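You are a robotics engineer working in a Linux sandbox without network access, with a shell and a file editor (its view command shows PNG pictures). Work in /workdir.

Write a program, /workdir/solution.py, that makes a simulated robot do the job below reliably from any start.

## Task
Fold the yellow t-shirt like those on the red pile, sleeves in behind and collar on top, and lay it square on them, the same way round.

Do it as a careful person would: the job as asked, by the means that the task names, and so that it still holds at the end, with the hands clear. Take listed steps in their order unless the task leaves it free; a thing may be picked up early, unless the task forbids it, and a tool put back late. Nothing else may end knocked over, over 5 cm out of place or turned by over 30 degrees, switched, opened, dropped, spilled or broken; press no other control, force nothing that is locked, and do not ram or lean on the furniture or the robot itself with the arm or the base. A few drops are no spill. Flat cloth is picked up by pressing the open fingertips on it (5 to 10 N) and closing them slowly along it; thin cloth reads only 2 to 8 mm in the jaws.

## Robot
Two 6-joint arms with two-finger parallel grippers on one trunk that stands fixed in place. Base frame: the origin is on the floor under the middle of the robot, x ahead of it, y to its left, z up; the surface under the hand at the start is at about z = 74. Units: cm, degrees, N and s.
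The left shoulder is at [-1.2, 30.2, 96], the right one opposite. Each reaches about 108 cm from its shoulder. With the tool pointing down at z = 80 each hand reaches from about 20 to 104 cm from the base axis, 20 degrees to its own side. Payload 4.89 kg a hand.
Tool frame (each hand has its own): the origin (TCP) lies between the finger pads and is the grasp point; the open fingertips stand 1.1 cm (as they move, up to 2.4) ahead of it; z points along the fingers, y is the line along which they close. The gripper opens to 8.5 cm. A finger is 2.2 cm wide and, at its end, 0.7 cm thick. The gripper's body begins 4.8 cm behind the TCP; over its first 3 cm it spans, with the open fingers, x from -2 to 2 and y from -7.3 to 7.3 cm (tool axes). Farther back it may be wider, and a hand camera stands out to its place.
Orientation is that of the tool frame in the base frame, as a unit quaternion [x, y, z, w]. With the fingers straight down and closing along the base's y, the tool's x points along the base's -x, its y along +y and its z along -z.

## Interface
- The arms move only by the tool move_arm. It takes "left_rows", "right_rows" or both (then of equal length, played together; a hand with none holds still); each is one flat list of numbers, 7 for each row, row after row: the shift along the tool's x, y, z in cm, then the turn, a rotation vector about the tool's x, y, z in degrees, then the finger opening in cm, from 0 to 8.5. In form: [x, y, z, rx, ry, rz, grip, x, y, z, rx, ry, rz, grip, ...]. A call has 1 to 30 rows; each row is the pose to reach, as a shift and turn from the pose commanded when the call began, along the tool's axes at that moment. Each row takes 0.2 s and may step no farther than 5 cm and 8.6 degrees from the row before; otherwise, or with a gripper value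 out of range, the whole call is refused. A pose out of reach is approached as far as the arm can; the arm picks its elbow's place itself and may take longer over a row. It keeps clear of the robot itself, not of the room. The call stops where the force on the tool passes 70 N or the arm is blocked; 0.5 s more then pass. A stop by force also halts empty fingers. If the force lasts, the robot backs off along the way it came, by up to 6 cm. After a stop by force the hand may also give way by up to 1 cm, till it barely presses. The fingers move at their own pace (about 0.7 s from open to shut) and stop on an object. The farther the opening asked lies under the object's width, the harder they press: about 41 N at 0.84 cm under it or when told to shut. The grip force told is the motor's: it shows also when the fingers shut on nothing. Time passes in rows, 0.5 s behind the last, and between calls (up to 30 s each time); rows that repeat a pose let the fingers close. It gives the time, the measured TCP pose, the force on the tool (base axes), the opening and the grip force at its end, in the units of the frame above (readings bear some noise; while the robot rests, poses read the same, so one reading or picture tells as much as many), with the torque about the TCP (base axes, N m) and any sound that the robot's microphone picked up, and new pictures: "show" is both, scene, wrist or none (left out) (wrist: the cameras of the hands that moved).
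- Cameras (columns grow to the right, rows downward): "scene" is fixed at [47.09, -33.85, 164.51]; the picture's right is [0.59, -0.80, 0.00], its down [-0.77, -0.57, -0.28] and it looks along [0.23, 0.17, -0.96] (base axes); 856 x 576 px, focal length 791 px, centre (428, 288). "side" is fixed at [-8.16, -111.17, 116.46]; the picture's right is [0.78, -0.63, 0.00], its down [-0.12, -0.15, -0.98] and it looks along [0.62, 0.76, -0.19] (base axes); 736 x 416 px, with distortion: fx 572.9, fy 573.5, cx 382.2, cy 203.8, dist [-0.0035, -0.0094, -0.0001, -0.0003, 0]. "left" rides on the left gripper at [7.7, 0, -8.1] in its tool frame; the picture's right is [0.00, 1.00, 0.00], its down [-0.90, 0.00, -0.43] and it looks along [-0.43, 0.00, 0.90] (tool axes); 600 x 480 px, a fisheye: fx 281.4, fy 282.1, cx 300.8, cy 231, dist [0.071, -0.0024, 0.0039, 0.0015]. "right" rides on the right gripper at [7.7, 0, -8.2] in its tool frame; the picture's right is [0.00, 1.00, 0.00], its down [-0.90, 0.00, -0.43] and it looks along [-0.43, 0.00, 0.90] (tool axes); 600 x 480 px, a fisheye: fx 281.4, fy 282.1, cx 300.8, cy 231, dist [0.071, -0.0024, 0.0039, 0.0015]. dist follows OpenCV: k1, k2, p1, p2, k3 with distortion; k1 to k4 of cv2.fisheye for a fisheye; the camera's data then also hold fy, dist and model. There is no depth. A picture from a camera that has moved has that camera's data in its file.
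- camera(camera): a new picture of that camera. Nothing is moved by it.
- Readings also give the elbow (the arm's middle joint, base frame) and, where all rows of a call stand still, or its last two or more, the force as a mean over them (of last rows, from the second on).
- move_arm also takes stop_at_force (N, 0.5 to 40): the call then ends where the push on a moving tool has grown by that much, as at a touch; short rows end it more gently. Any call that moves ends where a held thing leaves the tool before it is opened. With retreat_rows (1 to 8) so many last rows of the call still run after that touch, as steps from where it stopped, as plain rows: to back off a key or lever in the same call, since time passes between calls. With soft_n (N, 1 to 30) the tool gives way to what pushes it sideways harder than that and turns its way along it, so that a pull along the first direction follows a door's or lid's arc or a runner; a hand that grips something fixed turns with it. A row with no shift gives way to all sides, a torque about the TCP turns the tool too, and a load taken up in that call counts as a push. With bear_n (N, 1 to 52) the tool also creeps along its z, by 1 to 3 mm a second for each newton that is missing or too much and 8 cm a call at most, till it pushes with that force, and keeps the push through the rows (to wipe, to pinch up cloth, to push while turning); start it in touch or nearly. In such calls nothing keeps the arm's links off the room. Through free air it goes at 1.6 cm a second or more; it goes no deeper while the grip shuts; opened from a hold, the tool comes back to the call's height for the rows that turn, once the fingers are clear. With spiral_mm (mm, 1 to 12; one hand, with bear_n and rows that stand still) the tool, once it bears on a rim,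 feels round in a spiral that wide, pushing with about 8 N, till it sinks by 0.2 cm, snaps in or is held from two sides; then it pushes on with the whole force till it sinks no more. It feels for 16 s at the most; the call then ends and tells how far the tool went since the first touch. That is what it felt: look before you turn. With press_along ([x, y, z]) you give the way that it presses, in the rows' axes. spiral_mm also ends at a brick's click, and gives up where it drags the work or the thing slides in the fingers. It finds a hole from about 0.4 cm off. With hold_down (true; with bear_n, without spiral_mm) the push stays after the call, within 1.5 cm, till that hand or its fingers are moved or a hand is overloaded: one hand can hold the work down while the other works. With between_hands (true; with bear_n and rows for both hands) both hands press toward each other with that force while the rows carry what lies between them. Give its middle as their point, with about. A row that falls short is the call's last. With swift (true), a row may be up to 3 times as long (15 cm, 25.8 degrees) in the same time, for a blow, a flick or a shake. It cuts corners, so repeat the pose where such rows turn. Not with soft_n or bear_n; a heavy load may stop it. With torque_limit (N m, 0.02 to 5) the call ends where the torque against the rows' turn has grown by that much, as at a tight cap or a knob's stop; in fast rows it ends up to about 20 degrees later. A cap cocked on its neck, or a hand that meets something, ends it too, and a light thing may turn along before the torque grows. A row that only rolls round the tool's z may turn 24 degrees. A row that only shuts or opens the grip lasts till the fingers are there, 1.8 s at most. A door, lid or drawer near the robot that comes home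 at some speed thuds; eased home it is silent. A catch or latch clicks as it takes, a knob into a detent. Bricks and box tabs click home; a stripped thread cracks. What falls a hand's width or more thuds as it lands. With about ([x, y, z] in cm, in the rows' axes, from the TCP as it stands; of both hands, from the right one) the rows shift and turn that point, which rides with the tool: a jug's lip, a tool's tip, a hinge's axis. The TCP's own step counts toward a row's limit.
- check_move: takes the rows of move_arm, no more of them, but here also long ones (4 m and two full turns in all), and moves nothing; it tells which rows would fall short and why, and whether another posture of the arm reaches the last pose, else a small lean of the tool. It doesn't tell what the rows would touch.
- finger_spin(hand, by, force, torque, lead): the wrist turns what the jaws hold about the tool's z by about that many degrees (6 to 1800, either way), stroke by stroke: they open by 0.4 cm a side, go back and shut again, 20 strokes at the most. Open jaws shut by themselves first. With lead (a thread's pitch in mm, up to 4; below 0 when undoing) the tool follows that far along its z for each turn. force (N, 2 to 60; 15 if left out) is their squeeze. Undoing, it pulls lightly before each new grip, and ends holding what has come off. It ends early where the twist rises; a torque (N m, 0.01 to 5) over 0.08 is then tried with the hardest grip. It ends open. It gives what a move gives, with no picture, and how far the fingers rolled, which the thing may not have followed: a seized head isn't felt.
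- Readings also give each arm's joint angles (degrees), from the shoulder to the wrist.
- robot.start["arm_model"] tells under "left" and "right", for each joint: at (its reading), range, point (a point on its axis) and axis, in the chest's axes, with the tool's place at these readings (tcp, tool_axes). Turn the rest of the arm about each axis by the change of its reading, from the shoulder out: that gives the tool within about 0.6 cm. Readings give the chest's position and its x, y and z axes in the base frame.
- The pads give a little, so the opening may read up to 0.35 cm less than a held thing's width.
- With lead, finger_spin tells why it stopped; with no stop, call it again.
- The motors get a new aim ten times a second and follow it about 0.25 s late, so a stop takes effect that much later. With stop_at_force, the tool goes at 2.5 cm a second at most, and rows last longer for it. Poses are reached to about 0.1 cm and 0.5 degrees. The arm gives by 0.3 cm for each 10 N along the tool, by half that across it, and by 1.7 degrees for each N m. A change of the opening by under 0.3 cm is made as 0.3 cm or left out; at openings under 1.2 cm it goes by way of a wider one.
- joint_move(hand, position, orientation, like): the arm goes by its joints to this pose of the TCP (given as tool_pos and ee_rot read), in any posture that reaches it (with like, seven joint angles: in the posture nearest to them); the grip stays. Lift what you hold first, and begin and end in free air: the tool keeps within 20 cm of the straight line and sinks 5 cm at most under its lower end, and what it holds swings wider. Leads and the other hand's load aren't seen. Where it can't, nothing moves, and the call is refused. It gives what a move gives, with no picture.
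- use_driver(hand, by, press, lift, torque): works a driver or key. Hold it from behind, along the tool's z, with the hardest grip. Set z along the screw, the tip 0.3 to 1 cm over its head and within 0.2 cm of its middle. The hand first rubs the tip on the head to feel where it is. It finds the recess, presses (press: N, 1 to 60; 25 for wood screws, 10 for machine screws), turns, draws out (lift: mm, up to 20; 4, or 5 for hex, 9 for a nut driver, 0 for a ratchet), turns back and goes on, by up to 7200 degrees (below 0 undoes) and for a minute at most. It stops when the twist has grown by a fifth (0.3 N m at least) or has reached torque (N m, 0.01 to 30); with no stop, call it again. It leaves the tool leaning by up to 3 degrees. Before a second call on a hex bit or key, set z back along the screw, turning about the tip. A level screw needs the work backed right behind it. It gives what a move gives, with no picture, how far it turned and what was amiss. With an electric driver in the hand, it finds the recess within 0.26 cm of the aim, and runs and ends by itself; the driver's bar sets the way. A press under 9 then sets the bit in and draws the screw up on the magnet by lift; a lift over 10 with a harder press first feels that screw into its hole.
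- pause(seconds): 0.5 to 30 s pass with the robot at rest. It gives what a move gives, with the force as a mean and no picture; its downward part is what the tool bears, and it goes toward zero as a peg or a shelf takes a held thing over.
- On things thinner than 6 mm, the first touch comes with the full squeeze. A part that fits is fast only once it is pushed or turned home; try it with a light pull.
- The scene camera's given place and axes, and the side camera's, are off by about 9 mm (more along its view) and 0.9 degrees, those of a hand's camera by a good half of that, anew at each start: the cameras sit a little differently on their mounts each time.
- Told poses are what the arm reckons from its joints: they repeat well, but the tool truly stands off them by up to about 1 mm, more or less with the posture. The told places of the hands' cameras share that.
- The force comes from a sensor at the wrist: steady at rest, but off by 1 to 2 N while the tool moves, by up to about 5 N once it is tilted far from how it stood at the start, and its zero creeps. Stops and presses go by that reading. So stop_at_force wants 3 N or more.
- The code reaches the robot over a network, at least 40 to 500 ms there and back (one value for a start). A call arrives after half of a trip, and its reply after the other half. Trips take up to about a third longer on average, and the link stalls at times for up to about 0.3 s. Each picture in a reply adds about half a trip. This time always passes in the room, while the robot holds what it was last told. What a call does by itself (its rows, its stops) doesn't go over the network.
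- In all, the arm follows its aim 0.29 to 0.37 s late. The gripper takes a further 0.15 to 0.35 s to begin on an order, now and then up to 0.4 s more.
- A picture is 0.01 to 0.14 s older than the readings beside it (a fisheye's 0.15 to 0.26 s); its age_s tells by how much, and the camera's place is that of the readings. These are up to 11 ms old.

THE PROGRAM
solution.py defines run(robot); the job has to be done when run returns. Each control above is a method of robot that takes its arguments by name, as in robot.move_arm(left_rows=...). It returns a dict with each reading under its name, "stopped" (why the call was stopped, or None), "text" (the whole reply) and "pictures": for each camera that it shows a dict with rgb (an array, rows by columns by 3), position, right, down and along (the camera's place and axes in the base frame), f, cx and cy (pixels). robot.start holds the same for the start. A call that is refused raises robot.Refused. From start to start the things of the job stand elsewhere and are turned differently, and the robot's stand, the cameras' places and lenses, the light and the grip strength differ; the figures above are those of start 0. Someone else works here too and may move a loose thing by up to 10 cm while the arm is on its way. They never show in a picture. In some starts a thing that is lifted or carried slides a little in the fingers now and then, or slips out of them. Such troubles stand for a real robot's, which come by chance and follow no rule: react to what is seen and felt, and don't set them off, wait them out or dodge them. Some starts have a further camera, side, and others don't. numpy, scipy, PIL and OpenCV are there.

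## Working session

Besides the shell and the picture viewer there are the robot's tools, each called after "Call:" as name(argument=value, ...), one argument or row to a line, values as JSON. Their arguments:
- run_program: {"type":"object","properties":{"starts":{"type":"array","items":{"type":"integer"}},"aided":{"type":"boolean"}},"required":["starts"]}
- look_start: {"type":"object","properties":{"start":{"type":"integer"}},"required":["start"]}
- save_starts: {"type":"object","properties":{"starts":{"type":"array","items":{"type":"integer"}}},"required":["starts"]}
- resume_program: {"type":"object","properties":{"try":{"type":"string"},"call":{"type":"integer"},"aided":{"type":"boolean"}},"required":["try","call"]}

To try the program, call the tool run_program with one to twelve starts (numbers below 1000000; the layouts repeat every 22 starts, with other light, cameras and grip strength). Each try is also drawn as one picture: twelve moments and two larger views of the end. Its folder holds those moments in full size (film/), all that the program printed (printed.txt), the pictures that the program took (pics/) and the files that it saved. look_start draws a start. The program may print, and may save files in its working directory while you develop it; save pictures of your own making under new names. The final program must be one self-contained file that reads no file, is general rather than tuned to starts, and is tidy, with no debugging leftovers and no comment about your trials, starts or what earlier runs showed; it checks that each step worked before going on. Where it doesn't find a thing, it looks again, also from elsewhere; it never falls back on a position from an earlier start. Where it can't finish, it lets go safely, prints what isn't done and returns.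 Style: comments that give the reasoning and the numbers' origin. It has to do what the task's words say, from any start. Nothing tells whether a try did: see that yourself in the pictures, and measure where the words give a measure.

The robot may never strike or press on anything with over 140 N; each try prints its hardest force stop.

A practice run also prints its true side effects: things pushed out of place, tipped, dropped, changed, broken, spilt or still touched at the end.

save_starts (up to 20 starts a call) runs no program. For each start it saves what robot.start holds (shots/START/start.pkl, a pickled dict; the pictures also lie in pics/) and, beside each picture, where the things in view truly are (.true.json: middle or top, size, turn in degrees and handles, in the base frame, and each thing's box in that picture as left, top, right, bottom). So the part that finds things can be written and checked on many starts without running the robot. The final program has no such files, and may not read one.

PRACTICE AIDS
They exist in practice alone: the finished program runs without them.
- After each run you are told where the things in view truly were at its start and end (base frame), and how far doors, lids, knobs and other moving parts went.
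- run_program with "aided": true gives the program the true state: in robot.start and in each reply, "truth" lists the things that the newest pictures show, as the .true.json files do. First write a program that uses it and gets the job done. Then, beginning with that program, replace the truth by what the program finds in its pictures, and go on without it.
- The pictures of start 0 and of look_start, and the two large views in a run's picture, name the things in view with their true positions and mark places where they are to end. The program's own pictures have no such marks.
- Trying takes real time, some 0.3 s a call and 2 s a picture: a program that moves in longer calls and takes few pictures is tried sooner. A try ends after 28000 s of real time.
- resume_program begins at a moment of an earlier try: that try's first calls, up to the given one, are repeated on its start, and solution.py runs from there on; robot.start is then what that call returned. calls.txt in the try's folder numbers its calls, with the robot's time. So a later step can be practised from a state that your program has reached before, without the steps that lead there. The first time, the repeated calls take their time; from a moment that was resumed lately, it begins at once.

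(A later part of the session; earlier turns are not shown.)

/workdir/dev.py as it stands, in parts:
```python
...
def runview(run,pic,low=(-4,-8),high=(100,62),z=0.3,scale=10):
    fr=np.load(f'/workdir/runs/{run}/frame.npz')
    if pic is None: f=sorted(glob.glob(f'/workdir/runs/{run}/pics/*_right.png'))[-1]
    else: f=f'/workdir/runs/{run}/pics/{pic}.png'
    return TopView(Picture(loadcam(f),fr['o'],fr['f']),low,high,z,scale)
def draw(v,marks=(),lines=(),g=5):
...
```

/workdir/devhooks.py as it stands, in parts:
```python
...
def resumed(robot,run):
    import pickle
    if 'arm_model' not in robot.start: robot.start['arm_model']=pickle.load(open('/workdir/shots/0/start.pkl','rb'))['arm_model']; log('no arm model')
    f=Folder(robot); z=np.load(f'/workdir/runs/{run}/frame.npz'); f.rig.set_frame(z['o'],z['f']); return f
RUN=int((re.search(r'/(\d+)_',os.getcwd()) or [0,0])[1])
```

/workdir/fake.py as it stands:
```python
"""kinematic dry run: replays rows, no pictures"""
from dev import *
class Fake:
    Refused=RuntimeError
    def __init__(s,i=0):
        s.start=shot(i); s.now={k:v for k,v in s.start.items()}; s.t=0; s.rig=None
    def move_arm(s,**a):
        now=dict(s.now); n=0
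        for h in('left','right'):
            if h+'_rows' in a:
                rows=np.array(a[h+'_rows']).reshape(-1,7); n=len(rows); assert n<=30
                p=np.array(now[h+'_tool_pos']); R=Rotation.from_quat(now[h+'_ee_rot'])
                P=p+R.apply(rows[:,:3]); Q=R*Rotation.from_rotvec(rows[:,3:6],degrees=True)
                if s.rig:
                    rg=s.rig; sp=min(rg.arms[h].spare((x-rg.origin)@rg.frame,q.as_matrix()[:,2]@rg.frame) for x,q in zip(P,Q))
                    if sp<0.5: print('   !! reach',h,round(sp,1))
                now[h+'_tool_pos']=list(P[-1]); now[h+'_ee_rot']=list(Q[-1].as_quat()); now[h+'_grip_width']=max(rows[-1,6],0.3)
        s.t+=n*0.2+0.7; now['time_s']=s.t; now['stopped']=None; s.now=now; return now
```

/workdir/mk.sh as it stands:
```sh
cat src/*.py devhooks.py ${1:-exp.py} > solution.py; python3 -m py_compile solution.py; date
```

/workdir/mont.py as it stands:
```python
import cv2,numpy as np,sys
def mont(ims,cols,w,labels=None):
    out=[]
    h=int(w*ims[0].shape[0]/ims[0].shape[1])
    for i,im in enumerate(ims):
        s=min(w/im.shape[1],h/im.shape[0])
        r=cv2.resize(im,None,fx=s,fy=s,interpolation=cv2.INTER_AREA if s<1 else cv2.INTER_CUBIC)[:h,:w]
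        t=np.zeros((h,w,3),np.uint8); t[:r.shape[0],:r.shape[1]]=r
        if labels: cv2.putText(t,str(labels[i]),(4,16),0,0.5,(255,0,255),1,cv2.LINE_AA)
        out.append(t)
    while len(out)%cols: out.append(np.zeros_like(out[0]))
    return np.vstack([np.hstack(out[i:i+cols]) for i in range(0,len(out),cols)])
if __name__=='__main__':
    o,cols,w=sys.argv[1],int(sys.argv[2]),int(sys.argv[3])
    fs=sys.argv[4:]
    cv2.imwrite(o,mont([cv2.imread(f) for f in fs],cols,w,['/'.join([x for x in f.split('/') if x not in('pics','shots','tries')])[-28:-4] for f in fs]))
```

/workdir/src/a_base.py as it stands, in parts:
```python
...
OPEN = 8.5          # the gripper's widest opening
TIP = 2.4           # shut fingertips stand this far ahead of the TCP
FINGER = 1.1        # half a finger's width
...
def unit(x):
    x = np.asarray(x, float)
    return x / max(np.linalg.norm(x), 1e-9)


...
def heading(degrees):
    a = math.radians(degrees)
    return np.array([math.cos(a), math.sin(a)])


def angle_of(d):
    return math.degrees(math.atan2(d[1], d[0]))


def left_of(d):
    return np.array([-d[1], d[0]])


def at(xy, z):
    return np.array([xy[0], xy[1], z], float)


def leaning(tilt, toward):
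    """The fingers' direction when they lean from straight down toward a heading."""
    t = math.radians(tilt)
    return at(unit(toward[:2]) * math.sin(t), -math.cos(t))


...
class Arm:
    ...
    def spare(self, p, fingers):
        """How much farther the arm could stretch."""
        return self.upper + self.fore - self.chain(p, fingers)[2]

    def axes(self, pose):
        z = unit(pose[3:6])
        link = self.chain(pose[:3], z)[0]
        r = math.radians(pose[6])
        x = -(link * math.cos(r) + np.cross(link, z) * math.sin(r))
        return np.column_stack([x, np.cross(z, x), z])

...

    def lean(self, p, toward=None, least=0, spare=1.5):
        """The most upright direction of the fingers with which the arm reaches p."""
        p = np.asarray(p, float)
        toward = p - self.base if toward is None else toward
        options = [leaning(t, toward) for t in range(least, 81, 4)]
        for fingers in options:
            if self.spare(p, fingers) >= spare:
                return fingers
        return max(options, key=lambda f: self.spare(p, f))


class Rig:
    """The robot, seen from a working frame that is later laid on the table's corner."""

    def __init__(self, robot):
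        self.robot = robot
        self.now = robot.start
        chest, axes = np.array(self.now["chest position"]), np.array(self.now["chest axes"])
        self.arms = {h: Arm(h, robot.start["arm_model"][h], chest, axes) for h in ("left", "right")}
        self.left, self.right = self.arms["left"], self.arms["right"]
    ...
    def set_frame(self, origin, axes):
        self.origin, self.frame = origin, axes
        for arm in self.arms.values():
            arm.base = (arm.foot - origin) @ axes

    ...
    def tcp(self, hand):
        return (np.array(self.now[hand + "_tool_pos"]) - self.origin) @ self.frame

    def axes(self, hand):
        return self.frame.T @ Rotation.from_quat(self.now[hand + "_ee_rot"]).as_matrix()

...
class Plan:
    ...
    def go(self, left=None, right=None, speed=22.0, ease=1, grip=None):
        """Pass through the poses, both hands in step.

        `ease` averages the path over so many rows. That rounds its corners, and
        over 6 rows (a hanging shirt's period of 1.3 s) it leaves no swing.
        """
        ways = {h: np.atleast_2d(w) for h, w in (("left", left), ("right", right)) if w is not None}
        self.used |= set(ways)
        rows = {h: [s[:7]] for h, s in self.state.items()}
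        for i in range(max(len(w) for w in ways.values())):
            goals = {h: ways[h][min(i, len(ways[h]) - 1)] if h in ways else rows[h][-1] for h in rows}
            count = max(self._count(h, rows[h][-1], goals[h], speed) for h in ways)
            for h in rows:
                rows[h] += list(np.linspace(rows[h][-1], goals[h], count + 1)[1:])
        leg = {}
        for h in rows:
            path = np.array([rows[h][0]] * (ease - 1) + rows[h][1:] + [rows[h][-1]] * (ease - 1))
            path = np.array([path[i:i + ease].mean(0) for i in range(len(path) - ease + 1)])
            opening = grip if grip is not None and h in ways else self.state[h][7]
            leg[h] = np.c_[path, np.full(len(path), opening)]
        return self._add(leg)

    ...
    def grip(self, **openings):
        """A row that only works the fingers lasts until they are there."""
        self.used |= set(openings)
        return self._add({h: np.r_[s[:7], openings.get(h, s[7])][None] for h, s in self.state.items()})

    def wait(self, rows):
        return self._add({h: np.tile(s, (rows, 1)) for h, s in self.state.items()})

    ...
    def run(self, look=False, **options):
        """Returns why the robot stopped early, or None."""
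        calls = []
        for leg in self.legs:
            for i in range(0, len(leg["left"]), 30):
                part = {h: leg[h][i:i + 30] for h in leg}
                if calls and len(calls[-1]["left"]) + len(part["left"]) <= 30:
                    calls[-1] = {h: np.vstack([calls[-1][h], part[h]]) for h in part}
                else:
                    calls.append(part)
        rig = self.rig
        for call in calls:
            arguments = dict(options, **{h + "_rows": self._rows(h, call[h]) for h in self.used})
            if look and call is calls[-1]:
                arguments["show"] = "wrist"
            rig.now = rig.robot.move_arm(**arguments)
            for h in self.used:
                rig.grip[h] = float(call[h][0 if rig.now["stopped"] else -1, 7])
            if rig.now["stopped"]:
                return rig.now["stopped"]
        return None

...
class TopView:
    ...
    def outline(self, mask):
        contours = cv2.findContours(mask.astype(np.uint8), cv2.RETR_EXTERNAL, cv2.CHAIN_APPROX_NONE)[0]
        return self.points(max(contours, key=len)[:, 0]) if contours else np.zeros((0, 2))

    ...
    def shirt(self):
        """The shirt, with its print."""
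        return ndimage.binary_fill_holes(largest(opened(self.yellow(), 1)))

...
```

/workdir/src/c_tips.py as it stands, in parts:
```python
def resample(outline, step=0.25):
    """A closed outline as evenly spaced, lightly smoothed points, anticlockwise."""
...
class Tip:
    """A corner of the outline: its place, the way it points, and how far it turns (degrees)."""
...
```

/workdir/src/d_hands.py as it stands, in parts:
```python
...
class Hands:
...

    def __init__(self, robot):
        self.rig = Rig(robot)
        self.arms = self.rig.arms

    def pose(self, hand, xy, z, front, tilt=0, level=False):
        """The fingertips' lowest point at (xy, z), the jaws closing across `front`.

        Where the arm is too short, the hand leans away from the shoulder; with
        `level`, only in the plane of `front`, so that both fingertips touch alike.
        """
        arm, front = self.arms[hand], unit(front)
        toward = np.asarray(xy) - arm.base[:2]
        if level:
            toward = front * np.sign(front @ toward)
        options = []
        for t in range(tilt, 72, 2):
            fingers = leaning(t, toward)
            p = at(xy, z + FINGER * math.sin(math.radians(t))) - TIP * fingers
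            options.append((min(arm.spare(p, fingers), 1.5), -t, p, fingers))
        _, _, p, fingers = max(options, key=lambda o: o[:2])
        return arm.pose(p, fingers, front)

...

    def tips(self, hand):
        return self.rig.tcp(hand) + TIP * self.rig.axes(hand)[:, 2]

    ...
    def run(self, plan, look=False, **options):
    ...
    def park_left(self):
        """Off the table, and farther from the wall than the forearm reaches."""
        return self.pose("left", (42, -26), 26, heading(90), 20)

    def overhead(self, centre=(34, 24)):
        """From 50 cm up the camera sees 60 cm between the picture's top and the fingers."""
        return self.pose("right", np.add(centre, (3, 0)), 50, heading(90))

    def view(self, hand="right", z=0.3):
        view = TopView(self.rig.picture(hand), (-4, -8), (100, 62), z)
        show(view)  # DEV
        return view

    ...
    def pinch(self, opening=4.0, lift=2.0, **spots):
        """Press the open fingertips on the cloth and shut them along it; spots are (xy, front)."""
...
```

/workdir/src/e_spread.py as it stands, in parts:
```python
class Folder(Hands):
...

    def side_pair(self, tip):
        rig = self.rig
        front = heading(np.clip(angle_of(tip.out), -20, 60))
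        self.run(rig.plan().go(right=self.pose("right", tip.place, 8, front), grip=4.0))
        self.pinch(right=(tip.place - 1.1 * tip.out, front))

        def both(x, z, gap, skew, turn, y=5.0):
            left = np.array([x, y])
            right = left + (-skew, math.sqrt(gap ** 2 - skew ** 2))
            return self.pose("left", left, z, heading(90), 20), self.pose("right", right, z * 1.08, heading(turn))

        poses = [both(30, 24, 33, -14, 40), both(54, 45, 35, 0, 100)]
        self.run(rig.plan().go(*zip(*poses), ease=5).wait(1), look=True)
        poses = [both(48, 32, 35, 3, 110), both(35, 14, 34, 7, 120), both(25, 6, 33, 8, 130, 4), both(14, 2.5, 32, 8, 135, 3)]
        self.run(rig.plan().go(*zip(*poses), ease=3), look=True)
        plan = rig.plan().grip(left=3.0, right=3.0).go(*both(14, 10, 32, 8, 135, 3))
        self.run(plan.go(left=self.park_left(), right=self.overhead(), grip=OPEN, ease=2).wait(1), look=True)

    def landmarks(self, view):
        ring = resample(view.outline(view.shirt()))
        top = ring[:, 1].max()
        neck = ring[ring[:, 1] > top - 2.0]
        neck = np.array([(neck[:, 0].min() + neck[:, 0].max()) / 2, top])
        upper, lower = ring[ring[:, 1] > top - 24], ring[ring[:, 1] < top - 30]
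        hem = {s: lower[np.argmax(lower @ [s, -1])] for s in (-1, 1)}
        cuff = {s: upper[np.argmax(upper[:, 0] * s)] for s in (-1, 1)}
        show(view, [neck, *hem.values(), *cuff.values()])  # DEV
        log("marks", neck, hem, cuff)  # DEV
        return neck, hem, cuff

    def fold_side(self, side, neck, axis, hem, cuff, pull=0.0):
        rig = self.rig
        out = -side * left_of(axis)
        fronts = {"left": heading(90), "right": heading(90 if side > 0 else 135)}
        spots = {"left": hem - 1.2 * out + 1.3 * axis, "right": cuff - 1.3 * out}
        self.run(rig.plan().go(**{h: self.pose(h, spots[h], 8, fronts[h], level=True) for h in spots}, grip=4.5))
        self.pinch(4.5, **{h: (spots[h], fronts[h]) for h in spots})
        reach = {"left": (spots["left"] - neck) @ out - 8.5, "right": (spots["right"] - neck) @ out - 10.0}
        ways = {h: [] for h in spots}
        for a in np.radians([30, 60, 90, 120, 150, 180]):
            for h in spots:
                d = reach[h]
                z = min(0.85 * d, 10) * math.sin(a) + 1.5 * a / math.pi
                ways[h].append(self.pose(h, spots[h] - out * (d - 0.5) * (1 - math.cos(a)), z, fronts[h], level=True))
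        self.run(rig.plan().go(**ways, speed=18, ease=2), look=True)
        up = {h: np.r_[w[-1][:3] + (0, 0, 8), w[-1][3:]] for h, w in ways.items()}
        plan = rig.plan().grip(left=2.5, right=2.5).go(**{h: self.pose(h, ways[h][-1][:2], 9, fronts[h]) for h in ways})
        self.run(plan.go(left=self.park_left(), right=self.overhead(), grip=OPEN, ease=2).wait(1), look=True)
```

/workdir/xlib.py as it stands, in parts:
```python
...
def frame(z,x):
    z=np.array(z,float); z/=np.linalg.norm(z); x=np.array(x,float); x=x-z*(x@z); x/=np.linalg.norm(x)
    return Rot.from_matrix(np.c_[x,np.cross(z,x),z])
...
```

View /workdir/runs/008_start12/film.png

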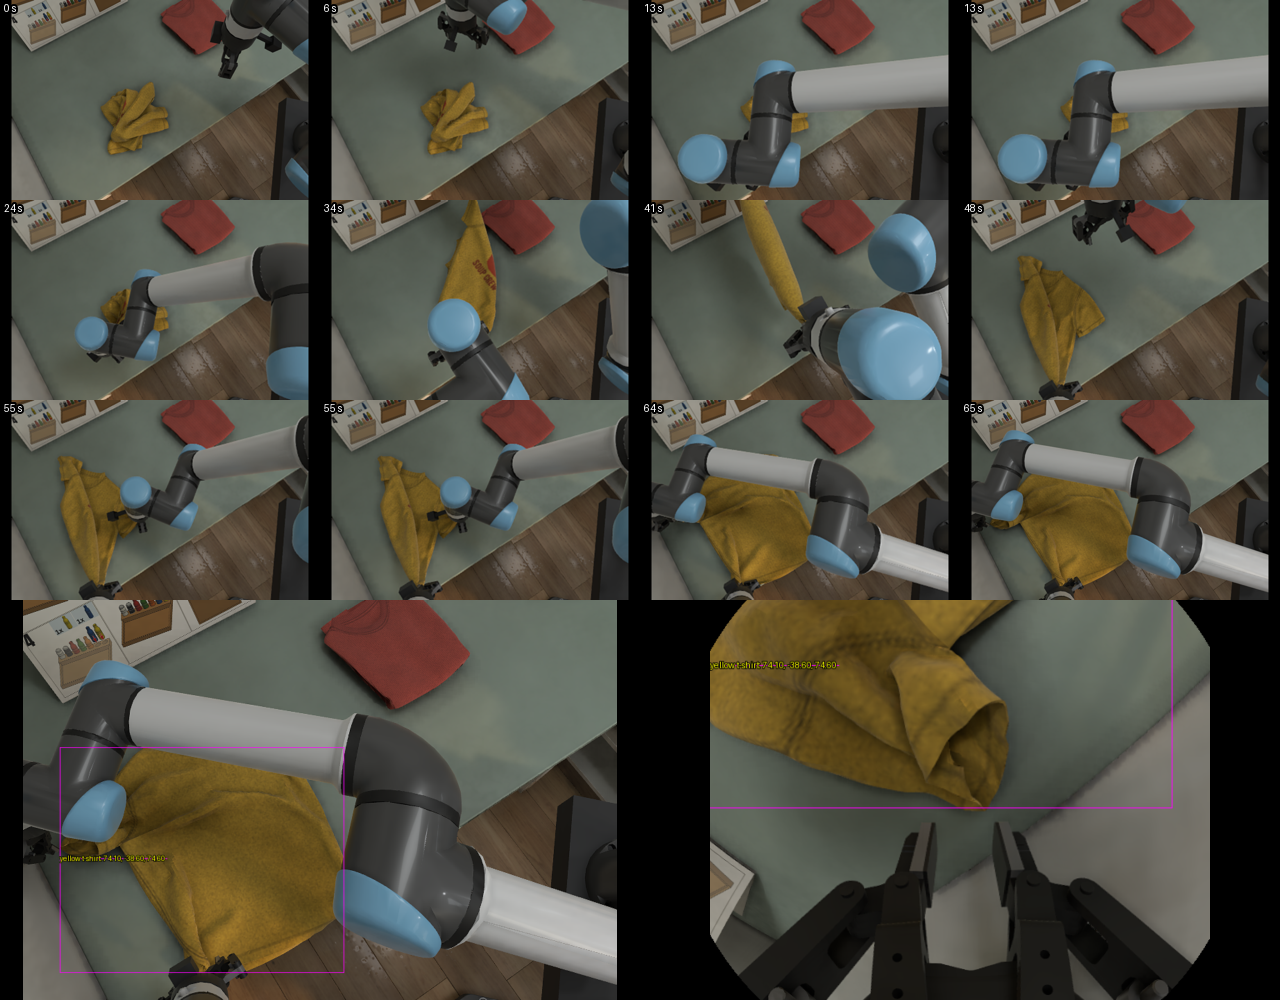

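```bash
cd /workdir && python3 - <<'E'
s=open('src/a_base.py').read()
a=s.index('    def lean(self, p, toward'); b=s.index('class Rig:')
s=s[:a]+'''    def within_reach(self, pose):
        """The pose, leaned about its fingertips as far as the arm needs to reach it."""
        tips, fingers = pose[:3] + TIP * unit(pose[3:6]), unit(pose[3:6])
        away = at(unit((tips - self.base)[:2]), 0)
        for _ in range(40):
            if self.spare(tips - TIP * fingers, fingers) > 1.0:
                break
            fingers = unit(fingers + 0.015 * away)
        return np.r_[tips - TIP * fingers, fingers, pose[6]]


'''+s[b:]
s=s.replace("""            path = np.array([path[i:i + ease].mean(0) for i in range(len(path) - ease + 1)])
""","""            path = [path[i:i + ease].mean(0) for i in range(len(path) - ease + 1)]
            if h in ways:
                path = [self.rig.arms[h].within_reach(pose) for pose in path]
""")
s=s.replace("""            rig.now = rig.robot.move_arm(**arguments)
""","""            checked(rig.robot, arguments)  # DEV
            rig.now = rig.robot.move_arm(**arguments)
""")
open('src/a_base.py','w').write(s)

s=open('src/d_hands.py').read()
a=s.index('    def pose(self, hand'); b=s.index('    def tips(self')
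s=s[:a]+'''    def room(self, hand, p, fingers):
        """What is left of the arm's reach and, for the left one, of its way to the wall."""
        arm = self.arms[hand]
        room = arm.spare(p, fingers) - 1.5
        if hand == "left":
            # The forearm, 6 cm thick to each side, runs one wrist offset nearer the wall than the hand.
            room = min(room, (p - fingers * arm.hand)[0] - abs(arm.offset) - 5.5)
        return room

    def pose(self, hand, xy, z, front, level=False):
        """The fingertips' lowest point at (xy, z), the jaws closing across `front`.

        Where the arm needs it the hand leans away from the shoulder or toward the
        wall; with `level` only in the plane of `front`, so both fingertips touch alike.
        """
        arm, front = self.arms[hand], unit(front)
        away = np.asarray(xy) - arm.base[:2]
        ways = [front * np.sign(front @ away)] if level else [heading(angle_of(away) + a) for a in range(0, 91, 15)]
        best = (-np.inf,)
        for tilt in range(0, 72, 2):
            for toward in ways:
                fingers = leaning(tilt, toward)
                p = at(xy, z + FINGER * math.sin(math.radians(tilt))) - TIP * fingers
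                room = self.room(hand, p, fingers)
                if room >= 0:
                    return arm.pose(p, fingers, front)
                if room > best[0]:
                    best = (room, p, fingers)
        return arm.pose(best[1], best[2], front)

    def front_for(self, hand, xy, wish, either=True):
        """The front nearest to the wish with which the hand can pinch at xy.

        Leaning by over 36 degrees would bring the hand's camera down on the table.
        """
        def cost(front):
            pose = self.pose(hand, xy, 0, front, level=True)
            tilt = math.degrees(math.acos(min(1.0, -pose[5])))
            short = max(0.0, -self.room(hand, pose[:3], pose[3:6]))
            off = math.degrees(math.acos(min(1.0, abs(front @ unit(wish)))))
            return off + 0.6 * tilt + 10 * max(0.0, tilt - 36) + 100 * short + 0.05 * abs(pose[6])

        angles = np.r_[np.arange(-60, 61, 10), np.arange(120, 241, 10) if either else []]
        return min((heading(angle_of(wish) + a) for a in angles), key=cost)

'''+s[b:]
s=s.replace('self.pose("left", (42, -26), 26, heading(90), 20)','self.pose("left", (38, -22), 24, heading(90))')
open('src/d_hands.py','w').write(s)

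s=open('src/e_spread.py').read()
s=s.replace('heading(90), 20)','heading(90))')
a=s.index('    def side_pair'); b=s.index('    def landmarks')
s=s[:a]+'''    def side_pair(self, tip):
        rig = self.rig
        front = heading(angle_of(tip.out) + 55)
        self.run(rig.plan().go(right=self.pose("right", tip.place, 8, front), grip=4.0))
        self.pinch(right=(tip.place - 1.6 * tip.out, front))

        def both(left, right, turn=95):
            return self.pose("left", left[:2], left[2], heading(90)), self.pose("right", right[:2], right[2], heading(turn))

        poses = [both((30, 4, 26), (46, 32, 30), 60), both((48, 9, 44), (58, 42, 53))]
        self.run(rig.plan().go(*zip(*poses), ease=5).wait(1), look=True)
        poses = [both((47, 11, 31), (50, 45, 38)), both((35, 9, 14), (31, 43, 17), 100), both((24, 6, 6), (17, 38, 7), 100),
                 both((13, 4, 2.5), (6, 35, 3), 100)]
        self.run(rig.plan().go(*zip(*poses), ease=3), look=True)
        plan = rig.plan().grip(left=3.0, right=3.0).go(*both((14, 4, 10), (7, 35, 10), 100))
        self.run(plan.go(left=self.park_left(), right=self.overhead(), grip=OPEN, ease=2).wait(1), look=True)

'''+s[b:]
open('src/e_spread.py','w').write(s)
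s=open('devhooks.py').read()
s+='''
def checked(robot,a):
    r=robot.check_move(**{k:v for k,v in a.items() if k.endswith('_rows')})
    t=r['text'] if isinstance(r,dict) else str(r)
    if 'short' in t or RUN==9: log('   CHECK',t[:400].replace('\\n',' | '))
'''
open('devhooks.py','w').write(s)
E
sh mk.sh; cat > t6.py <<'E'
from fake import *
def note(rig,s,p): print('  ',round(rig.now['time_s'],1),*[np.r_[rig.tcp(h)+TIP*rig.axes(h)[:,2],rig.axes(h)[:,2],rig.pose(h)[6]] for h in rig.arms])
log=print; checked=lambda *a:0
r=Fake(12); f=Folder(r); r.rig=f.rig
z=np.load('runs/007_start12/frame.npz'); f.rig.set_frame(z['o'],z['f'])
f.run(f.rig.plan().go(f.pose('left',(16,1),14,heading(90)),f.pose('right',(46,24),34,heading(90))))
f.side_pair(Tip(np.array([37.7,13.6]),heading(-45),80))
print(f.front_for('left',(12,4),heading(90)),f.front_for('right',(6,35),heading(90)))
E
python3 t6.py
```

```text
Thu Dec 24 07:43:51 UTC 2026Traceback (most recent call last):
  File "/workdir/t6.py", line 6, in <module>
    f.run(f.rig.plan().go(f.pose('left',(16,1),14,heading(90)),f.pose('right',(46,24),34,heading(90))))
    ~~~~~^^^^^^^^^^^^^^^^^^^^^^^^^^^^^^^^^^^^^^^^^^^^^^^^^^^^^^^^^^^^^^^^^^^^^^^^^^^^^^^^^^^^^^^^^^^^^^
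  File "main", line 518, in run
  File "main", line 242, in run
NameError: name 'checked' is not defined
```

```bash
cd /workdir && cat >> dev.py <<'E'
log=print
def checked(*a): pass
def show(*a,**k): pass
def note(rig,s,p): print('  ',round(rig.now['time_s'],1),*[np.r_[rig.tcp(h)+TIP*rig.axes(h)[:,2],rig.axes(h)[:,2],rig.pose(h)[6]] for h in rig.arms])
E
python3 t6.py
```

```text
   2.1 [ 16.     1.    14.15  -0.12   0.06  -0.99 -11.04] [ 46.    24.    34.    -0.     0.    -1.   -22.48]
   5.0 [ 16.     1.    14.15  -0.12   0.06  -0.99 -11.04] [  37.7    13.6     8.      0.     -0.     -1.   -115.23]
   7.1 [ 16.     1.    14.15  -0.12   0.06  -0.99 -11.04] [  36.57   14.73   -0.38    0.     -0.     -1.   -115.51]
   12.0 [48.    9.   44.68  0.17  0.59 -0.79 12.79] [58.   42.   53.08 -0.02  0.07 -1.   -2.14]
   16.9 [ 13.     4.     2.77  -0.24   0.04  -0.97 -10.92] [  6.    35.     3.15  -0.11   0.09  -0.99 -33.72]
   21.0 [ 38.   -22.    24.    -0.     0.    -1.     3.39] [ 37.    24.    50.    -0.    -0.    -1.   -30.27]
[-0.5   0.87] [0. 1.]
```

Call:
resume_program(
  try="007_start12",
  call=12,
  aided=true,
)

```text
start 12: the program ran to its end; ended at 69 s after 10 calls; force stops 0; side effects: none; picture: runs/009_start12/film.png
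truly, at the start (base frame, cm): yellow t-shirt middle [66.1, -39.2, 76.6], its own corners (two of the hem, then the upper outer ends) [[60.1, -39.3, 74.6], [64.3, -35.9, 74.2], [65.7, -42.7, 74.1], [71.3, -25.6, 74.7]], the middle of its top edge [71.2, -37.1, 74.2], 20% lying open; folded red t-shirt middle [50.7, -80.0, 77.1], turned -130.0 degrees; folded red t-shirt middle [51.5, -81.2, 75.0], turned -132.0 degrees
truly, at the end (base frame, cm): yellow t-shirt middle [76.7, -39.4, 74.6], its own corners (two of the hem, then the upper outer ends) [[50.0, -28.3, 74.3], [72.0, -13.0, 74.3], [100.1, -30.7, 74.4], [66.0, -62.4, 74.1]], the middle of its top edge [89.8, -55.8, 74.5], 86% lying open
```

```bash
cd /workdir; cut -c1-300 runs/009_start12/log.txt; python3 - <<'E'
from dev import *
v=runview('009_start12',None,(-2,-8),(88,55),0.3,11)
cv2.imwrite('v/a.png',draw(v))
E
```

```text
   CHECK every row is in reach
t50.9 rt40 rows11 l [16.2  1.1 14.3] tilt20 roll-12 w0.23 F [ 1.1 -0.1  0.4] r [37.7 13.6  8.1] tilt0 roll-115 w4.03 F [-0.6  0.1 -0.4] 
   truth [25.3 19.5  0.2] [16.1  0.4 14.9] [37.3 14.9  0.1] [24.  51.6  0.5] [30.  41.3  0.2] 0.42 90.5
   CHECK every row is in reach
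t53.8 rt50 rows7 l [16.2  1.1 14.3] tilt20 roll-12 w0.23 F [ 0.2 -0.1  0. ] r [36.6 15.1  0.2] tilt0 roll-115 w0.23 F [ 0.3  2.7 13.7] 
   truth [25.4 18.9  0.2] [16.1  0.4 14.9] [36.3 15.1  0.2] [24.  51.4  0.5] [30.2 40.6  0.2] 0.42 90.5
   CHECK every row is in reach
t58.9 rt78 rows21 l [48.   8.9 44.6] tilt37 roll12 w0.23 F [ 0.1 -0.1  0.3] r [57.9 42.2 52.2] tilt3 roll-2 w0.23 F [-0.2 -0.8 -1.4] 
   truth [48.5  4.6 16.5] [47.8  8.1 44.9] [58.  42.2 52.1] [52.9 36.1  1.7] [57.5 48.5 25.8] 0.14 128.1
   CHECK every row is in reach
t64.1 rt104 rows21 l [12.9  4.   2.9] tilt14 roll-10 w0.23 F [ 0.8  0.1 -0.1] r [ 5.9 35.   3.2] tilt8 roll-33 w0.23 F [ 0.9  0.5 -0.7] 
   truth [39.7 -1.6  0.3] [13.   3.4  3.7] [ 6.  35.   3.2] [51.8 34.   0.1] [29.9 45.6  0.7] 0.85 79.2
   CHECK every row is in reach
t68.8 rt115 rows17 l [ 38.1 -21.9  24. ] tilt0 roll3 w8.48 F [-0.6  0.2 -0.3] r [37.  23.9 50. ] tilt0 roll-30 w8.53 F [-0.2 -0.4 -1.2] 
   truth [39.  -1.9  0.3] [12.6  2.7  0.3] [ 5.  35.   0.4] [51.6 33.6  0.1] [30.  45.7  0.5] 0.86 77.4
marks [29.9 47.1] {-1: array([11.4,  2.8]), 1: array([39. , -1.8])} {-1: array([ 2.8, 34.7]), 1: array([53.5, 32. ])}
```

View /workdir/v/a.png

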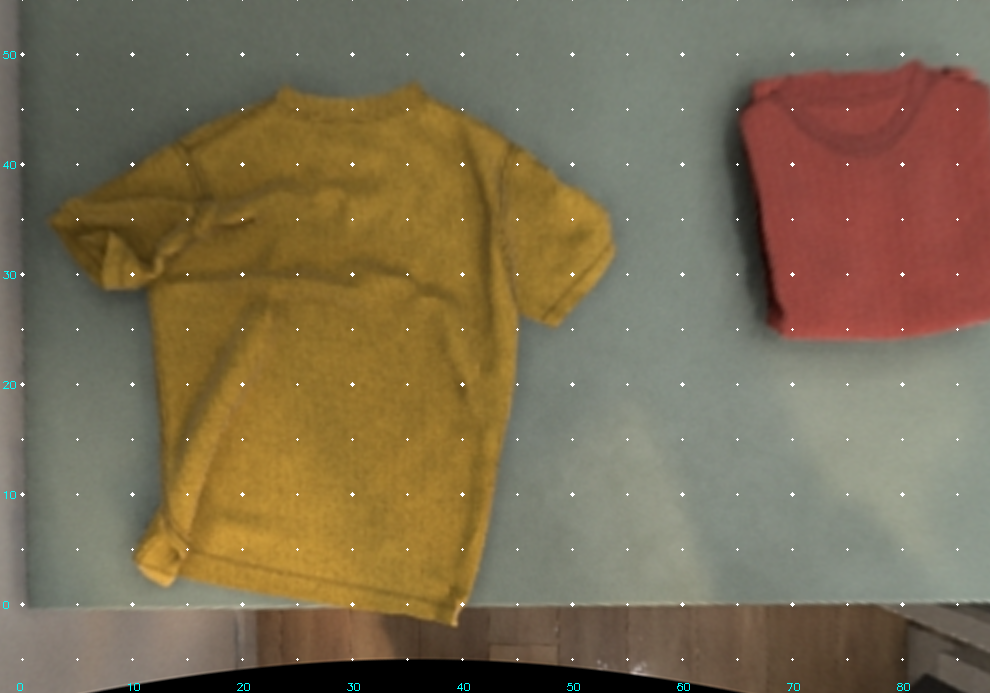

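```bash
cd /workdir && python3 - <<'E'
s=open('src/e_spread.py').read()
a=s.index('    def fold_side')
s=s[:a]+'''    def fold_side(self, side, neck, axis, hem, cuff, half=(8.0, 10.0)):
        rig = self.rig
        out = -side * left_of(axis)
        spots = {"left": hem - 1.2 * out + max(1.6, 1.8 - hem[1]) * axis, "right": cuff - 1.4 * out}
        fronts = {h: self.front_for(h, spots[h], axis, either=False) for h in spots}
        self.run(rig.plan().go(**{h: self.pose(h, spots[h], 8, fronts[h], level=True) for h in spots}, grip=4.5))
        self.pinch(4.5, **{h: (spots[h], fronts[h]) for h in spots})
        reach = {h: (spots[h] - neck) @ out - w for h, w in zip(spots, half)}
        log("fold", spots, reach)  # DEV

        def place(h, a, rise=0.0):
            d = reach[h]
            z = min(0.85 * d, 10) * math.sin(a) + 1.5 * a / math.pi + rise
            return self.pose(h, spots[h] - out * (d - 0.3) * (1 - math.cos(a)), z, fronts[h])

        ways = {h: [place(h, a) for a in np.radians([30, 60, 90, 120, 150, 180])] for h in spots}
        self.run(rig.plan().go(**ways, speed=18, ease=2), look=True)
        plan = rig.plan().grip(left=2.5, right=2.5).go(**{h: place(h, math.pi, 7) for h in spots})
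        self.run(plan.go(left=self.park_left(), right=self.overhead(), grip=OPEN, ease=2).wait(1), look=True)
'''
open('src/e_spread.py','w').write(s)
s=open('devhooks.py').read()
s=s.replace("def checked(robot,a):\n","def checked(robot,a):\n    return\n")
open('devhooks.py','w').write(s)
E
cat > exp.py <<'E'
def run(robot):
    f=resumed(robot,'007_start12')
    try:
        neck,hem,cuff=f.landmarks(f.view())
        axis=unit(neck-(hem[1]+hem[-1])/2)
        f.fold_side(1,neck,axis,hem[1],cuff[1])
        _,hem,cuff=f.landmarks(f.view())
        f.fold_side(-1,neck,axis,hem[-1],cuff[-1])
        f.view()
    except Trouble as e:
        print(e); log(e)
E
sh mk.sh; tail -3 runs/009_start12/calls.txt
cat > rv.py <<'E'
"""rv.py run [pics...]: top views of the overhead pictures of a run"""
from dev import *
import sys
def overheads(run):
    out=[]
    for f in sorted(glob.glob(f'runs/{run}/pics/*_right.json')):
        c=json.load(open(f))
        if c['position'][2]>108 and c['along'][2]<-0.8: out.append(os.path.basename(f)[:-5])
    return out
ims=[];lab=[]
args=sys.argv[1:]; lo,hi=(-2,-6),(62,54); last=99; cols=3; w=560
while args[0].startswith('-'):
    o=args.pop(0)
    if o=='-w': lo,hi=(-2,-6),(98,56)
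    if o[1]=='n': last=int(o[2:])
    if o[1]=='c': cols=int(o[2:]); w=min(800,1680//cols)
for run in args:
    for p in overheads(run)[-last:]:
        ims.append(draw(runview(run,p,lo,hi,0.3,w/(hi[0]-lo[0])))); lab.append(run+' '+p[:3])
cv2.imwrite('v/a.png',mont(ims,min(cols,len(ims)),w,lab))
E
```

```text
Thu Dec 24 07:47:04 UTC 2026
20 64.1 s move_arm
21 64.2 s check_move
22 68.8 s move_arm
```

Call:
resume_program(
  try="009_start12",
  call=22,
  aided=true,
)

```text
start 12: the program ran to its end; ended at 91 s after 5 calls; force stops 1, the hardest at 70 N; side effects: none; picture: runs/010_start12/film.png
truly, at the start (base frame, cm): yellow t-shirt middle [66.1, -39.2, 76.6], its own corners (two of the hem, then the upper outer ends) [[60.1, -39.3, 74.6], [64.3, -35.9, 74.2], [65.7, -42.7, 74.1], [71.3, -25.6, 74.7]], the middle of its top edge [71.2, -37.1, 74.2], 20% lying open; folded red t-shirt middle [50.7, -80.0, 77.1], turned -130.0 degrees; folded red t-shirt middle [51.5, -81.2, 75.0], turned -132.0 degrees
truly, at the end (base frame, cm): yellow t-shirt middle [78.9, -37.5, 74.8], its own corners (two of the hem, then the upper outer ends) [[59.1, -22.2, 75.6], [70.7, -13.9, 74.5], [99.9, -31.6, 74.4], [85.6, -46.7, 75.3]], the middle of its top edge [89.2, -56.5, 74.2], 62% lying open
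stopped in row 13 (right hand): the force on the tool passed its limit at 70 N (the readings are from after the stop); the commanded pose is now the measured one
```

```bash
cd /workdir; cut -c1-300 runs/010_start12/log.txt; python3 rv.py -c2 -n2 010_start12
```

```text
marks [29.9 47.1] {-1: array([11.1,  3.1]), 1: array([39. , -1.8])} {-1: array([ 2.7, 34.8]), 1: array([53.5, 32.2])}
t72.0 rt110 rows11 l [38.2  1.9  8. ] tilt0 roll-3 w4.47 F [ 0.1 -0.1 -0.4] r [52.2 32.2  8. ] tilt0 roll-20 w4.52 F [-0.4 -0.5 -0.5] 
   truth [39.  -1.9  0.3] [12.6  2.7  0.3] [ 5.  35.   0.4] [51.6 33.6  0.1] [30.  45.7  0.5] 0.86 77.4
t79.2 rt141 rows7 l [38.1  2.1  0.2] tilt0 roll-3 w0.65 F [-2.3  0.1 10.7] r [51.9 32.5  0.2] tilt0 roll-19 w0.36 F [-1.8  0.2 15. ] 
   truth [38.4 -0.5  0.1] [14.1  2.3  0.4] [ 5.4 35.4  0.4] [52.1 34.1  0.1] [30.8 45.5  0.5] 0.86 77.2
fold {'left': array([38.2,  1.9]), 'right': array([52.1, 32.4])} {'left': np.float64(4.903863501801828), 'right': np.float64(13.615362206435918)}
t82.5 rt160 rows13 l [29.1  2.8  1. ] tilt0 roll-9 w0.36 F [ 0.4 -0.1  1.2] r [25.8 35.1  0.6] tilt0 roll-39 w0.36 F [ 0.6 -0.8  2.1] 
   truth [29.1  0.2  0.9] [14.1  2.3  0.4] [ 5.4 35.4  0.4] [26.1 36.7  0.5] [30.7 45.7  0.4] 0.62 78.0
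t86.9 rt173 rows16 l [ 38.1 -22.   23.9] tilt0 roll3 w8.53 F [-0.1  0.1 -0.4] r [37.  24.2 50. ] tilt0 roll-29 w8.53 F [ 0.3  0.1 -0.6] 
   truth [28.2  0.2  1.6] [14.2  2.4  0.5] [ 5.8 35.5  0.4] [26.6 36.2  1.3] [30.9 45.7  0.2] 0.62 77.9
marks [29.5 47.1] {-1: array([12.2,  2.8]), 1: array([33.1, -0.9])} {-1: array([ 3.5, 35.4]), 1: array([38.8, 40.7])}
t90.6 rt175 rows13 l [14.2  3.1  8.8] tilt28 roll10 w4.52 F [0.2 0.1 0.5] r [ 6.3 35.1 10.1] tilt20 roll-51 w4.84 F [ 2.3 -0.7 -1.8] stopped in row 13 (right hand): the force on the tool passed its limit at 70 N (the readings are from after the stop); the commanded pose is now the measured one
   SHORT right [ 4.8 34.4 10.6] [ 6.2 34.2 12.4]
   SHORT left [14.   3.2 10.6] [14.6  2.1 11. ]
   truth [28.2  0.2  1.6] [14.2  2.4  0.5] [ 5.8 35.5  0.4] [26.6 36.2  1.3] [30.9 45.7  0.2] 0.62 77.9
stopped in row 13 (right hand): the force on the tool passed its limit at 70 N (the readings are from after the stop); the commanded pose is now the measured one
```

View /workdir/v/a.png

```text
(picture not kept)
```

```bash
cd /workdir && cat runs/010_start12/calls.txt | tail -6 && python3 - <<'E'
s=open('src/d_hands.py').read()
a=s.index('    def room(self'); b=s.index('    def front_for')
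s=s[:a]+'''    def room(self, hand, pose):
        """What is left of the arm's reach, and of its way to the wall at the table's end."""
        arm, p, fingers = self.arms[hand], pose[:3], pose[3:6]
        room = min(arm.spare(p, fingers) - 1.5, p[0] + (self.HULL @ arm.axes(pose)[0]).min())
        if hand == "left":
            # The forearm, about 5.5 cm thick to each side, runs one wrist offset nearer the wall than the hand.
            room = min(room, (p - fingers * arm.hand)[0] - abs(arm.offset) - 5.5)
        return room

    def pose(self, hand, xy, z, front, level=False):
        """The fingertips' lowest point at (xy, z), the jaws closing across `front`.

        Where the arm needs it the hand leans away from the shoulder or toward the
        wall; with `level` only in the plane of `front`, so both fingertips touch alike.
        """
        arm, front = self.arms[hand], unit(front)
        away = np.asarray(xy) - arm.base[:2]
        turns = range(0, 91 if hand == "left" else 31, 30)
        ways = [front * np.sign(front @ away)] if level else [heading(angle_of(away) + a) for a in turns]
        options = []
        for tilt in range(0, 70, 3):
            for toward in ways:
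                fingers = leaning(tilt, toward)
                pose = arm.pose(at(xy, z + FINGER * math.sin(math.radians(tilt))) - TIP * fingers, fingers, front)
                options.append((self.room(hand, pose), pose))
                if options[-1][0] >= 0:
                    return pose
        return max(options, key=lambda o: o[0])[1]

'''+s[b:]
s=s.replace("self.room(hand, pose[:3], pose[3:6])","self.room(hand, pose)")
s=s.replace("""
    def __init__(self, robot):
        self.rig = Rig(robot)""","""    # Corners of the gripper's body and of its camera, in the tool's frame.
    HULL = np.array([(x, s * y, z) for s in (-1, 1) for x, y, z in
                     ((2, 7.3, -5), (-2, 7.3, -5), (-4.5, 4.5, -12), (10.5, 2.5, -8))])

    def __init__(self, robot):
        self.rig = Rig(robot)""")
open('src/d_hands.py','w').write(s)

s=open('src/e_spread.py').read()
a=s.index('    def fold_side')
s=s[:a]+'''    def clear_view(self, plan):
        self.run(plan.go(left=self.park_left(), right=self.overhead(), grip=OPEN, ease=2).wait(1), look=True)
        return self.view()

    def fold_side(self, side, neck, axis, hem, cuff, half=(9.0, 11.0), opening=4.0):
        rig = self.rig
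        out = -side * left_of(axis)
        spots = {"left": hem - 1.2 * out + max(1.6, 1.8 - hem[1]) * axis, "right": cuff - 1.4 * out}
        fronts = {h: self.front_for(h, spots[h], axis, either=False) for h in spots}
        self.run(rig.plan().go(**{h: self.pose(h, spots[h], 8, fronts[h], level=True) for h in spots}, grip=opening))
        self.pinch(opening, **{h: (spots[h], fronts[h]) for h in spots})
        reach = {h: (spots[h] - neck) @ out - w - opening / 4 - 0.4 for h, w in zip(spots, half)}
        log("fold", spots, reach, fronts)  # DEV

        def place(h, a, rise=0.0):
            d = reach[h]
            z = min(0.9 * d + 0.5, 10) * math.sin(a) + 1.5 * a / math.pi + rise
            return self.pose(h, spots[h] - out * d * (1 - math.cos(a)), z, fronts[h])

        ways = {h: [place(h, a) for a in np.radians([30, 60, 90, 120, 150, 180])] for h in spots}
        self.run(rig.plan().go(**ways, speed=18, ease=2), look=True)
        return self.clear_view(rig.plan().grip(left=2.5, right=2.5).go(**{h: place(h, math.pi, 7) for h in spots}))

    def fold_half(self, neck, axis, hem, opening=4.0, high=11):
        rig = self.rig
        spot = hem + max(1.2, opening / 2 + 0.8 - hem[1]) * axis
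        front = left_of(axis)
        self.run(rig.plan().go(right=self.pose("right", spot, 8, front), grip=opening))
        self.pinch(opening, right=(spot, front))
        goal = neck - axis * (2.0 + (spot - hem) @ axis + opening / 2)
        path = [self.pose("right", spot + (goal - spot) * (1 - math.cos(a)) / 2, high * math.sin(a) + 2.0 * a / math.pi, front)
                for a in np.radians([25, 50, 75, 105, 130, 155, 180])]
        self.run(rig.plan().go(right=path, speed=18, ease=2), look=True)
        return self.clear_view(rig.plan().grip(right=2.5).go(right=self.pose("right", goal + axis, 9, front)))
'''
open('src/e_spread.py','w').write(s)
E
cat > exp.py <<'E'
def run(robot):
    f=resumed(robot,'007_start12')
    try:
        neck,hem,cuff=f.landmarks(f.view())
        neck=np.array([30.8,47.2]); axis=heading(84.8)
        view=f.fold_side(-1,neck,axis,hem[-1],cuff[-1],half=(9.5,12))
        ring=resample(view.outline(view.shirt()))
        low=ring[ring[:,1]<12]; a=low[np.argmax(low@[-1,-1])]; b=low[np.argmax(low@[1,-1])]
        top=ring[ring[:,1]>ring[:,1].max()-1.5]; neck=np.array([(top[:,0].min()+top[:,0].max())/2,top[:,1].max()])
        log(a,b,neck)
        f.fold_half(neck,unit(neck-(a+b)/2),(a+b)/2)
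    except Trouble as e:
        print(e); log(e)
E
sh mk.sh; cat > t6.py <<'E'
from fake import *
import time
r=Fake(12); f=Folder(r); r.rig=f.rig
z=np.load('runs/007_start12/frame.npz'); f.rig.set_frame(z['o'],z['f'])
t=time.time()
for h,xy in (('left',(13,4)),('right',(4.8,35)),('right',(7,40)),('right',(3.5,40))):
    fr=f.front_for(h,np.array(xy),heading(85),False); p=f.pose(h,np.array(xy),0,fr,True); print(angle_of(fr),p,f.room(h,p))
print(time.time()-t)
E
python3 t6.py
```

```text
22 68.8 s move_arm
23 72.0 s move_arm
24 79.2 s move_arm
25 82.5 s move_arm
26 86.9 s move_arm
27 90.6 s move_arm
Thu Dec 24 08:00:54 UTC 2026
115.0 [13.55  2.82  2.61 -0.23  0.49 -0.84 11.03] 0.22915333421446427
125.00000000000001 [ 5.55 33.93  2.61 -0.31  0.45 -0.84 -9.17] 0.16980838975285284
105.00000000000001 [  7.19  39.28   2.62  -0.08   0.3   -0.95 -27.36] 0.048286566511572815
135.0 [ 4.42 39.08  2.61 -0.39  0.39 -0.84  2.23] 0.0019340724760086303
0.30915284156799316
```

Call:
resume_program(
  try="010_start12",
  call=26,
  aided=true,
)

```text
start 12: the program ran to its end; ended at 124 s after 8 calls; force stops 0; side effects: none; picture: runs/011_start12/film.png
truly, at the start (base frame, cm): yellow t-shirt middle [66.1, -39.2, 76.6], its own corners (two of the hem, then the upper outer ends) [[60.1, -39.3, 74.6], [64.3, -35.9, 74.2], [65.7, -42.7, 74.1], [71.3, -25.6, 74.7]], the middle of its top edge [71.2, -37.1, 74.2], 20% lying open; folded red t-shirt middle [50.7, -80.0, 77.1], turned -130.0 degrees; folded red t-shirt middle [51.5, -81.2, 75.0], turned -132.0 degrees
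truly, at the end (base frame, cm): yellow t-shirt middle [82.1, -43.3, 75.6], its own corners (two of the hem, then the upper outer ends) [[84.6, -50.3, 75.0], [78.0, -42.6, 78.9], [79.8, -45.1, 75.5], [85.3, -44.7, 74.9]], the middle of its top edge [89.6, -54.5, 74.2], 26% lying open
```

```bash
cd /workdir; cut -c1-300 runs/011_start12/log.txt; python3 rv.py -c2 -n2 011_start12
```

```text
marks [29.5 47.1] {-1: array([12.,  3.]), 1: array([33.1, -0.9])} {-1: array([ 3.5, 35.3]), 1: array([38.8, 40.7])}
t91.5 rt65 rows13 l [13.4  4.2  8.4] tilt29 roll11 w4.03 F [0.8 0.1 0.7] r [ 4.9 35.2  8.6] tilt30 roll-9 w3.95 F [ 1.6  1.1 -0.6] 
   truth [28.2  0.2  1.6] [14.2  2.4  0.5] [ 5.8 35.5  0.4] [26.6 36.2  1.3] [30.9 45.7  0.2] 0.62 77.9
t98.7 rt88 rows7 l [13.5  4.6  0.7] tilt30 roll11 w0.65 F [ 2.3 -0.3 10.7] r [ 5.  35.3  0.8] tilt30 roll-9 w0.29 F [3.  2.3 8.3] 
   truth [27.   0.   1.4] [13.4  2.6  1.2] [ 5.3 35.   0.6] [25.4 35.7  1.3] [29.3 45.3  0.4] 0.61 78.0
fold {'left': array([13.4,  4.4]), 'right': array([ 4.9, 35.2])} {'left': np.float64(2.567675660062003), 'right': np.float64(11.264747301139336)} {'left': array([-0.4,  0.9]), 'right': array([-0.6,  0.8])}
t102.5 rt106 rows15 l [18.4  3.9  1. ] tilt2 roll14 w0.60 F [-0.4 -0.4  1.6] r [27.2 33.1  1.2] tilt0 roll1 w0.29 F [-0.8 -0.2  3.3] 
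   truth [27.   0.   1.4] [18.3  2.2  2.3] [27.4 32.8  1.2] [25.7 35.7  0.6] [29.5 45.3  0.2] 0.47 78.3
t107.8 rt119 rows15 l [ 37.8 -22.   23.9] tilt0 roll3 w8.53 F [-0.2  0.1 -0.5] r [36.8 24.2 49.9] tilt0 roll-30 w8.48 F [-0.4 -0.1 -0.9] 
   truth [27.   0.   1.4] [18.3  1.4  0.4] [29.5 30.9  1.7] [25.5 35.1  0.9] [29.1 45.1  0.2] 0.48 78.2
[15.   1.6] [31.4 -1.4] [28.6 46.5]
t111.2 rt121 rows12 l [ 37.8 -22.   23.9] tilt0 roll3 w8.53 F [ 0.1  0.  -0.7] r [23.4  2.7  8. ] tilt0 roll30 w4.00 F [-0.3 -0.  -0.9] 
   truth [27.   0.   1.4] [18.3  1.4  0.4] [29.5 30.9  1.7] [25.5 35.1  0.9] [29.1 45.1  0.2] 0.48 78.2
t115.0 rt131 rows7 l [ 37.9 -22.1  23.9] tilt0 roll3 w8.53 F [-0.1 -0.3 -0.3] r [23.4  2.9  0.2] tilt0 roll30 w0.36 F [ 2.1  0.6 13.7] 
   truth [26.3 -0.2  1.2] [18.8  0.8  0.6] [29.4 30.7  1.8] [25.5 34.9  1. ] [29.3 44.9  0.2] 0.47 78.0
t119.3 rt150 rows18 l [ 37.8 -22.   23.9] tilt0 roll3 w8.53 F [ 0.1 -0.4 -0.3] r [28.  39.8  1.3] tilt0 roll53 w0.36 F [ 0.1 -1.   2.8] 
   truth [29.8 38.7  0.5] [29.1 28.5  5. ] [29.6 31.4  1.5] [25.4 35.2  0.7] [29.4 44.9  0.2] 0.26 80.6
t123.7 rt162 rows16 l [ 38.  -22.   23.9] tilt0 roll3 w8.53 F [-0.4 -0.1 -0.1] r [37.1 24.1 49.9] tilt0 roll-30 w8.53 F [-0.1 -0.3 -1.2] 
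   truth [29.8 38.1  1. ] [29.1 28.   4.9] [29.6 31.   1.5] [25.4 34.6  0.9] [29.2 44.6  0.2] 0.26 80.4
```

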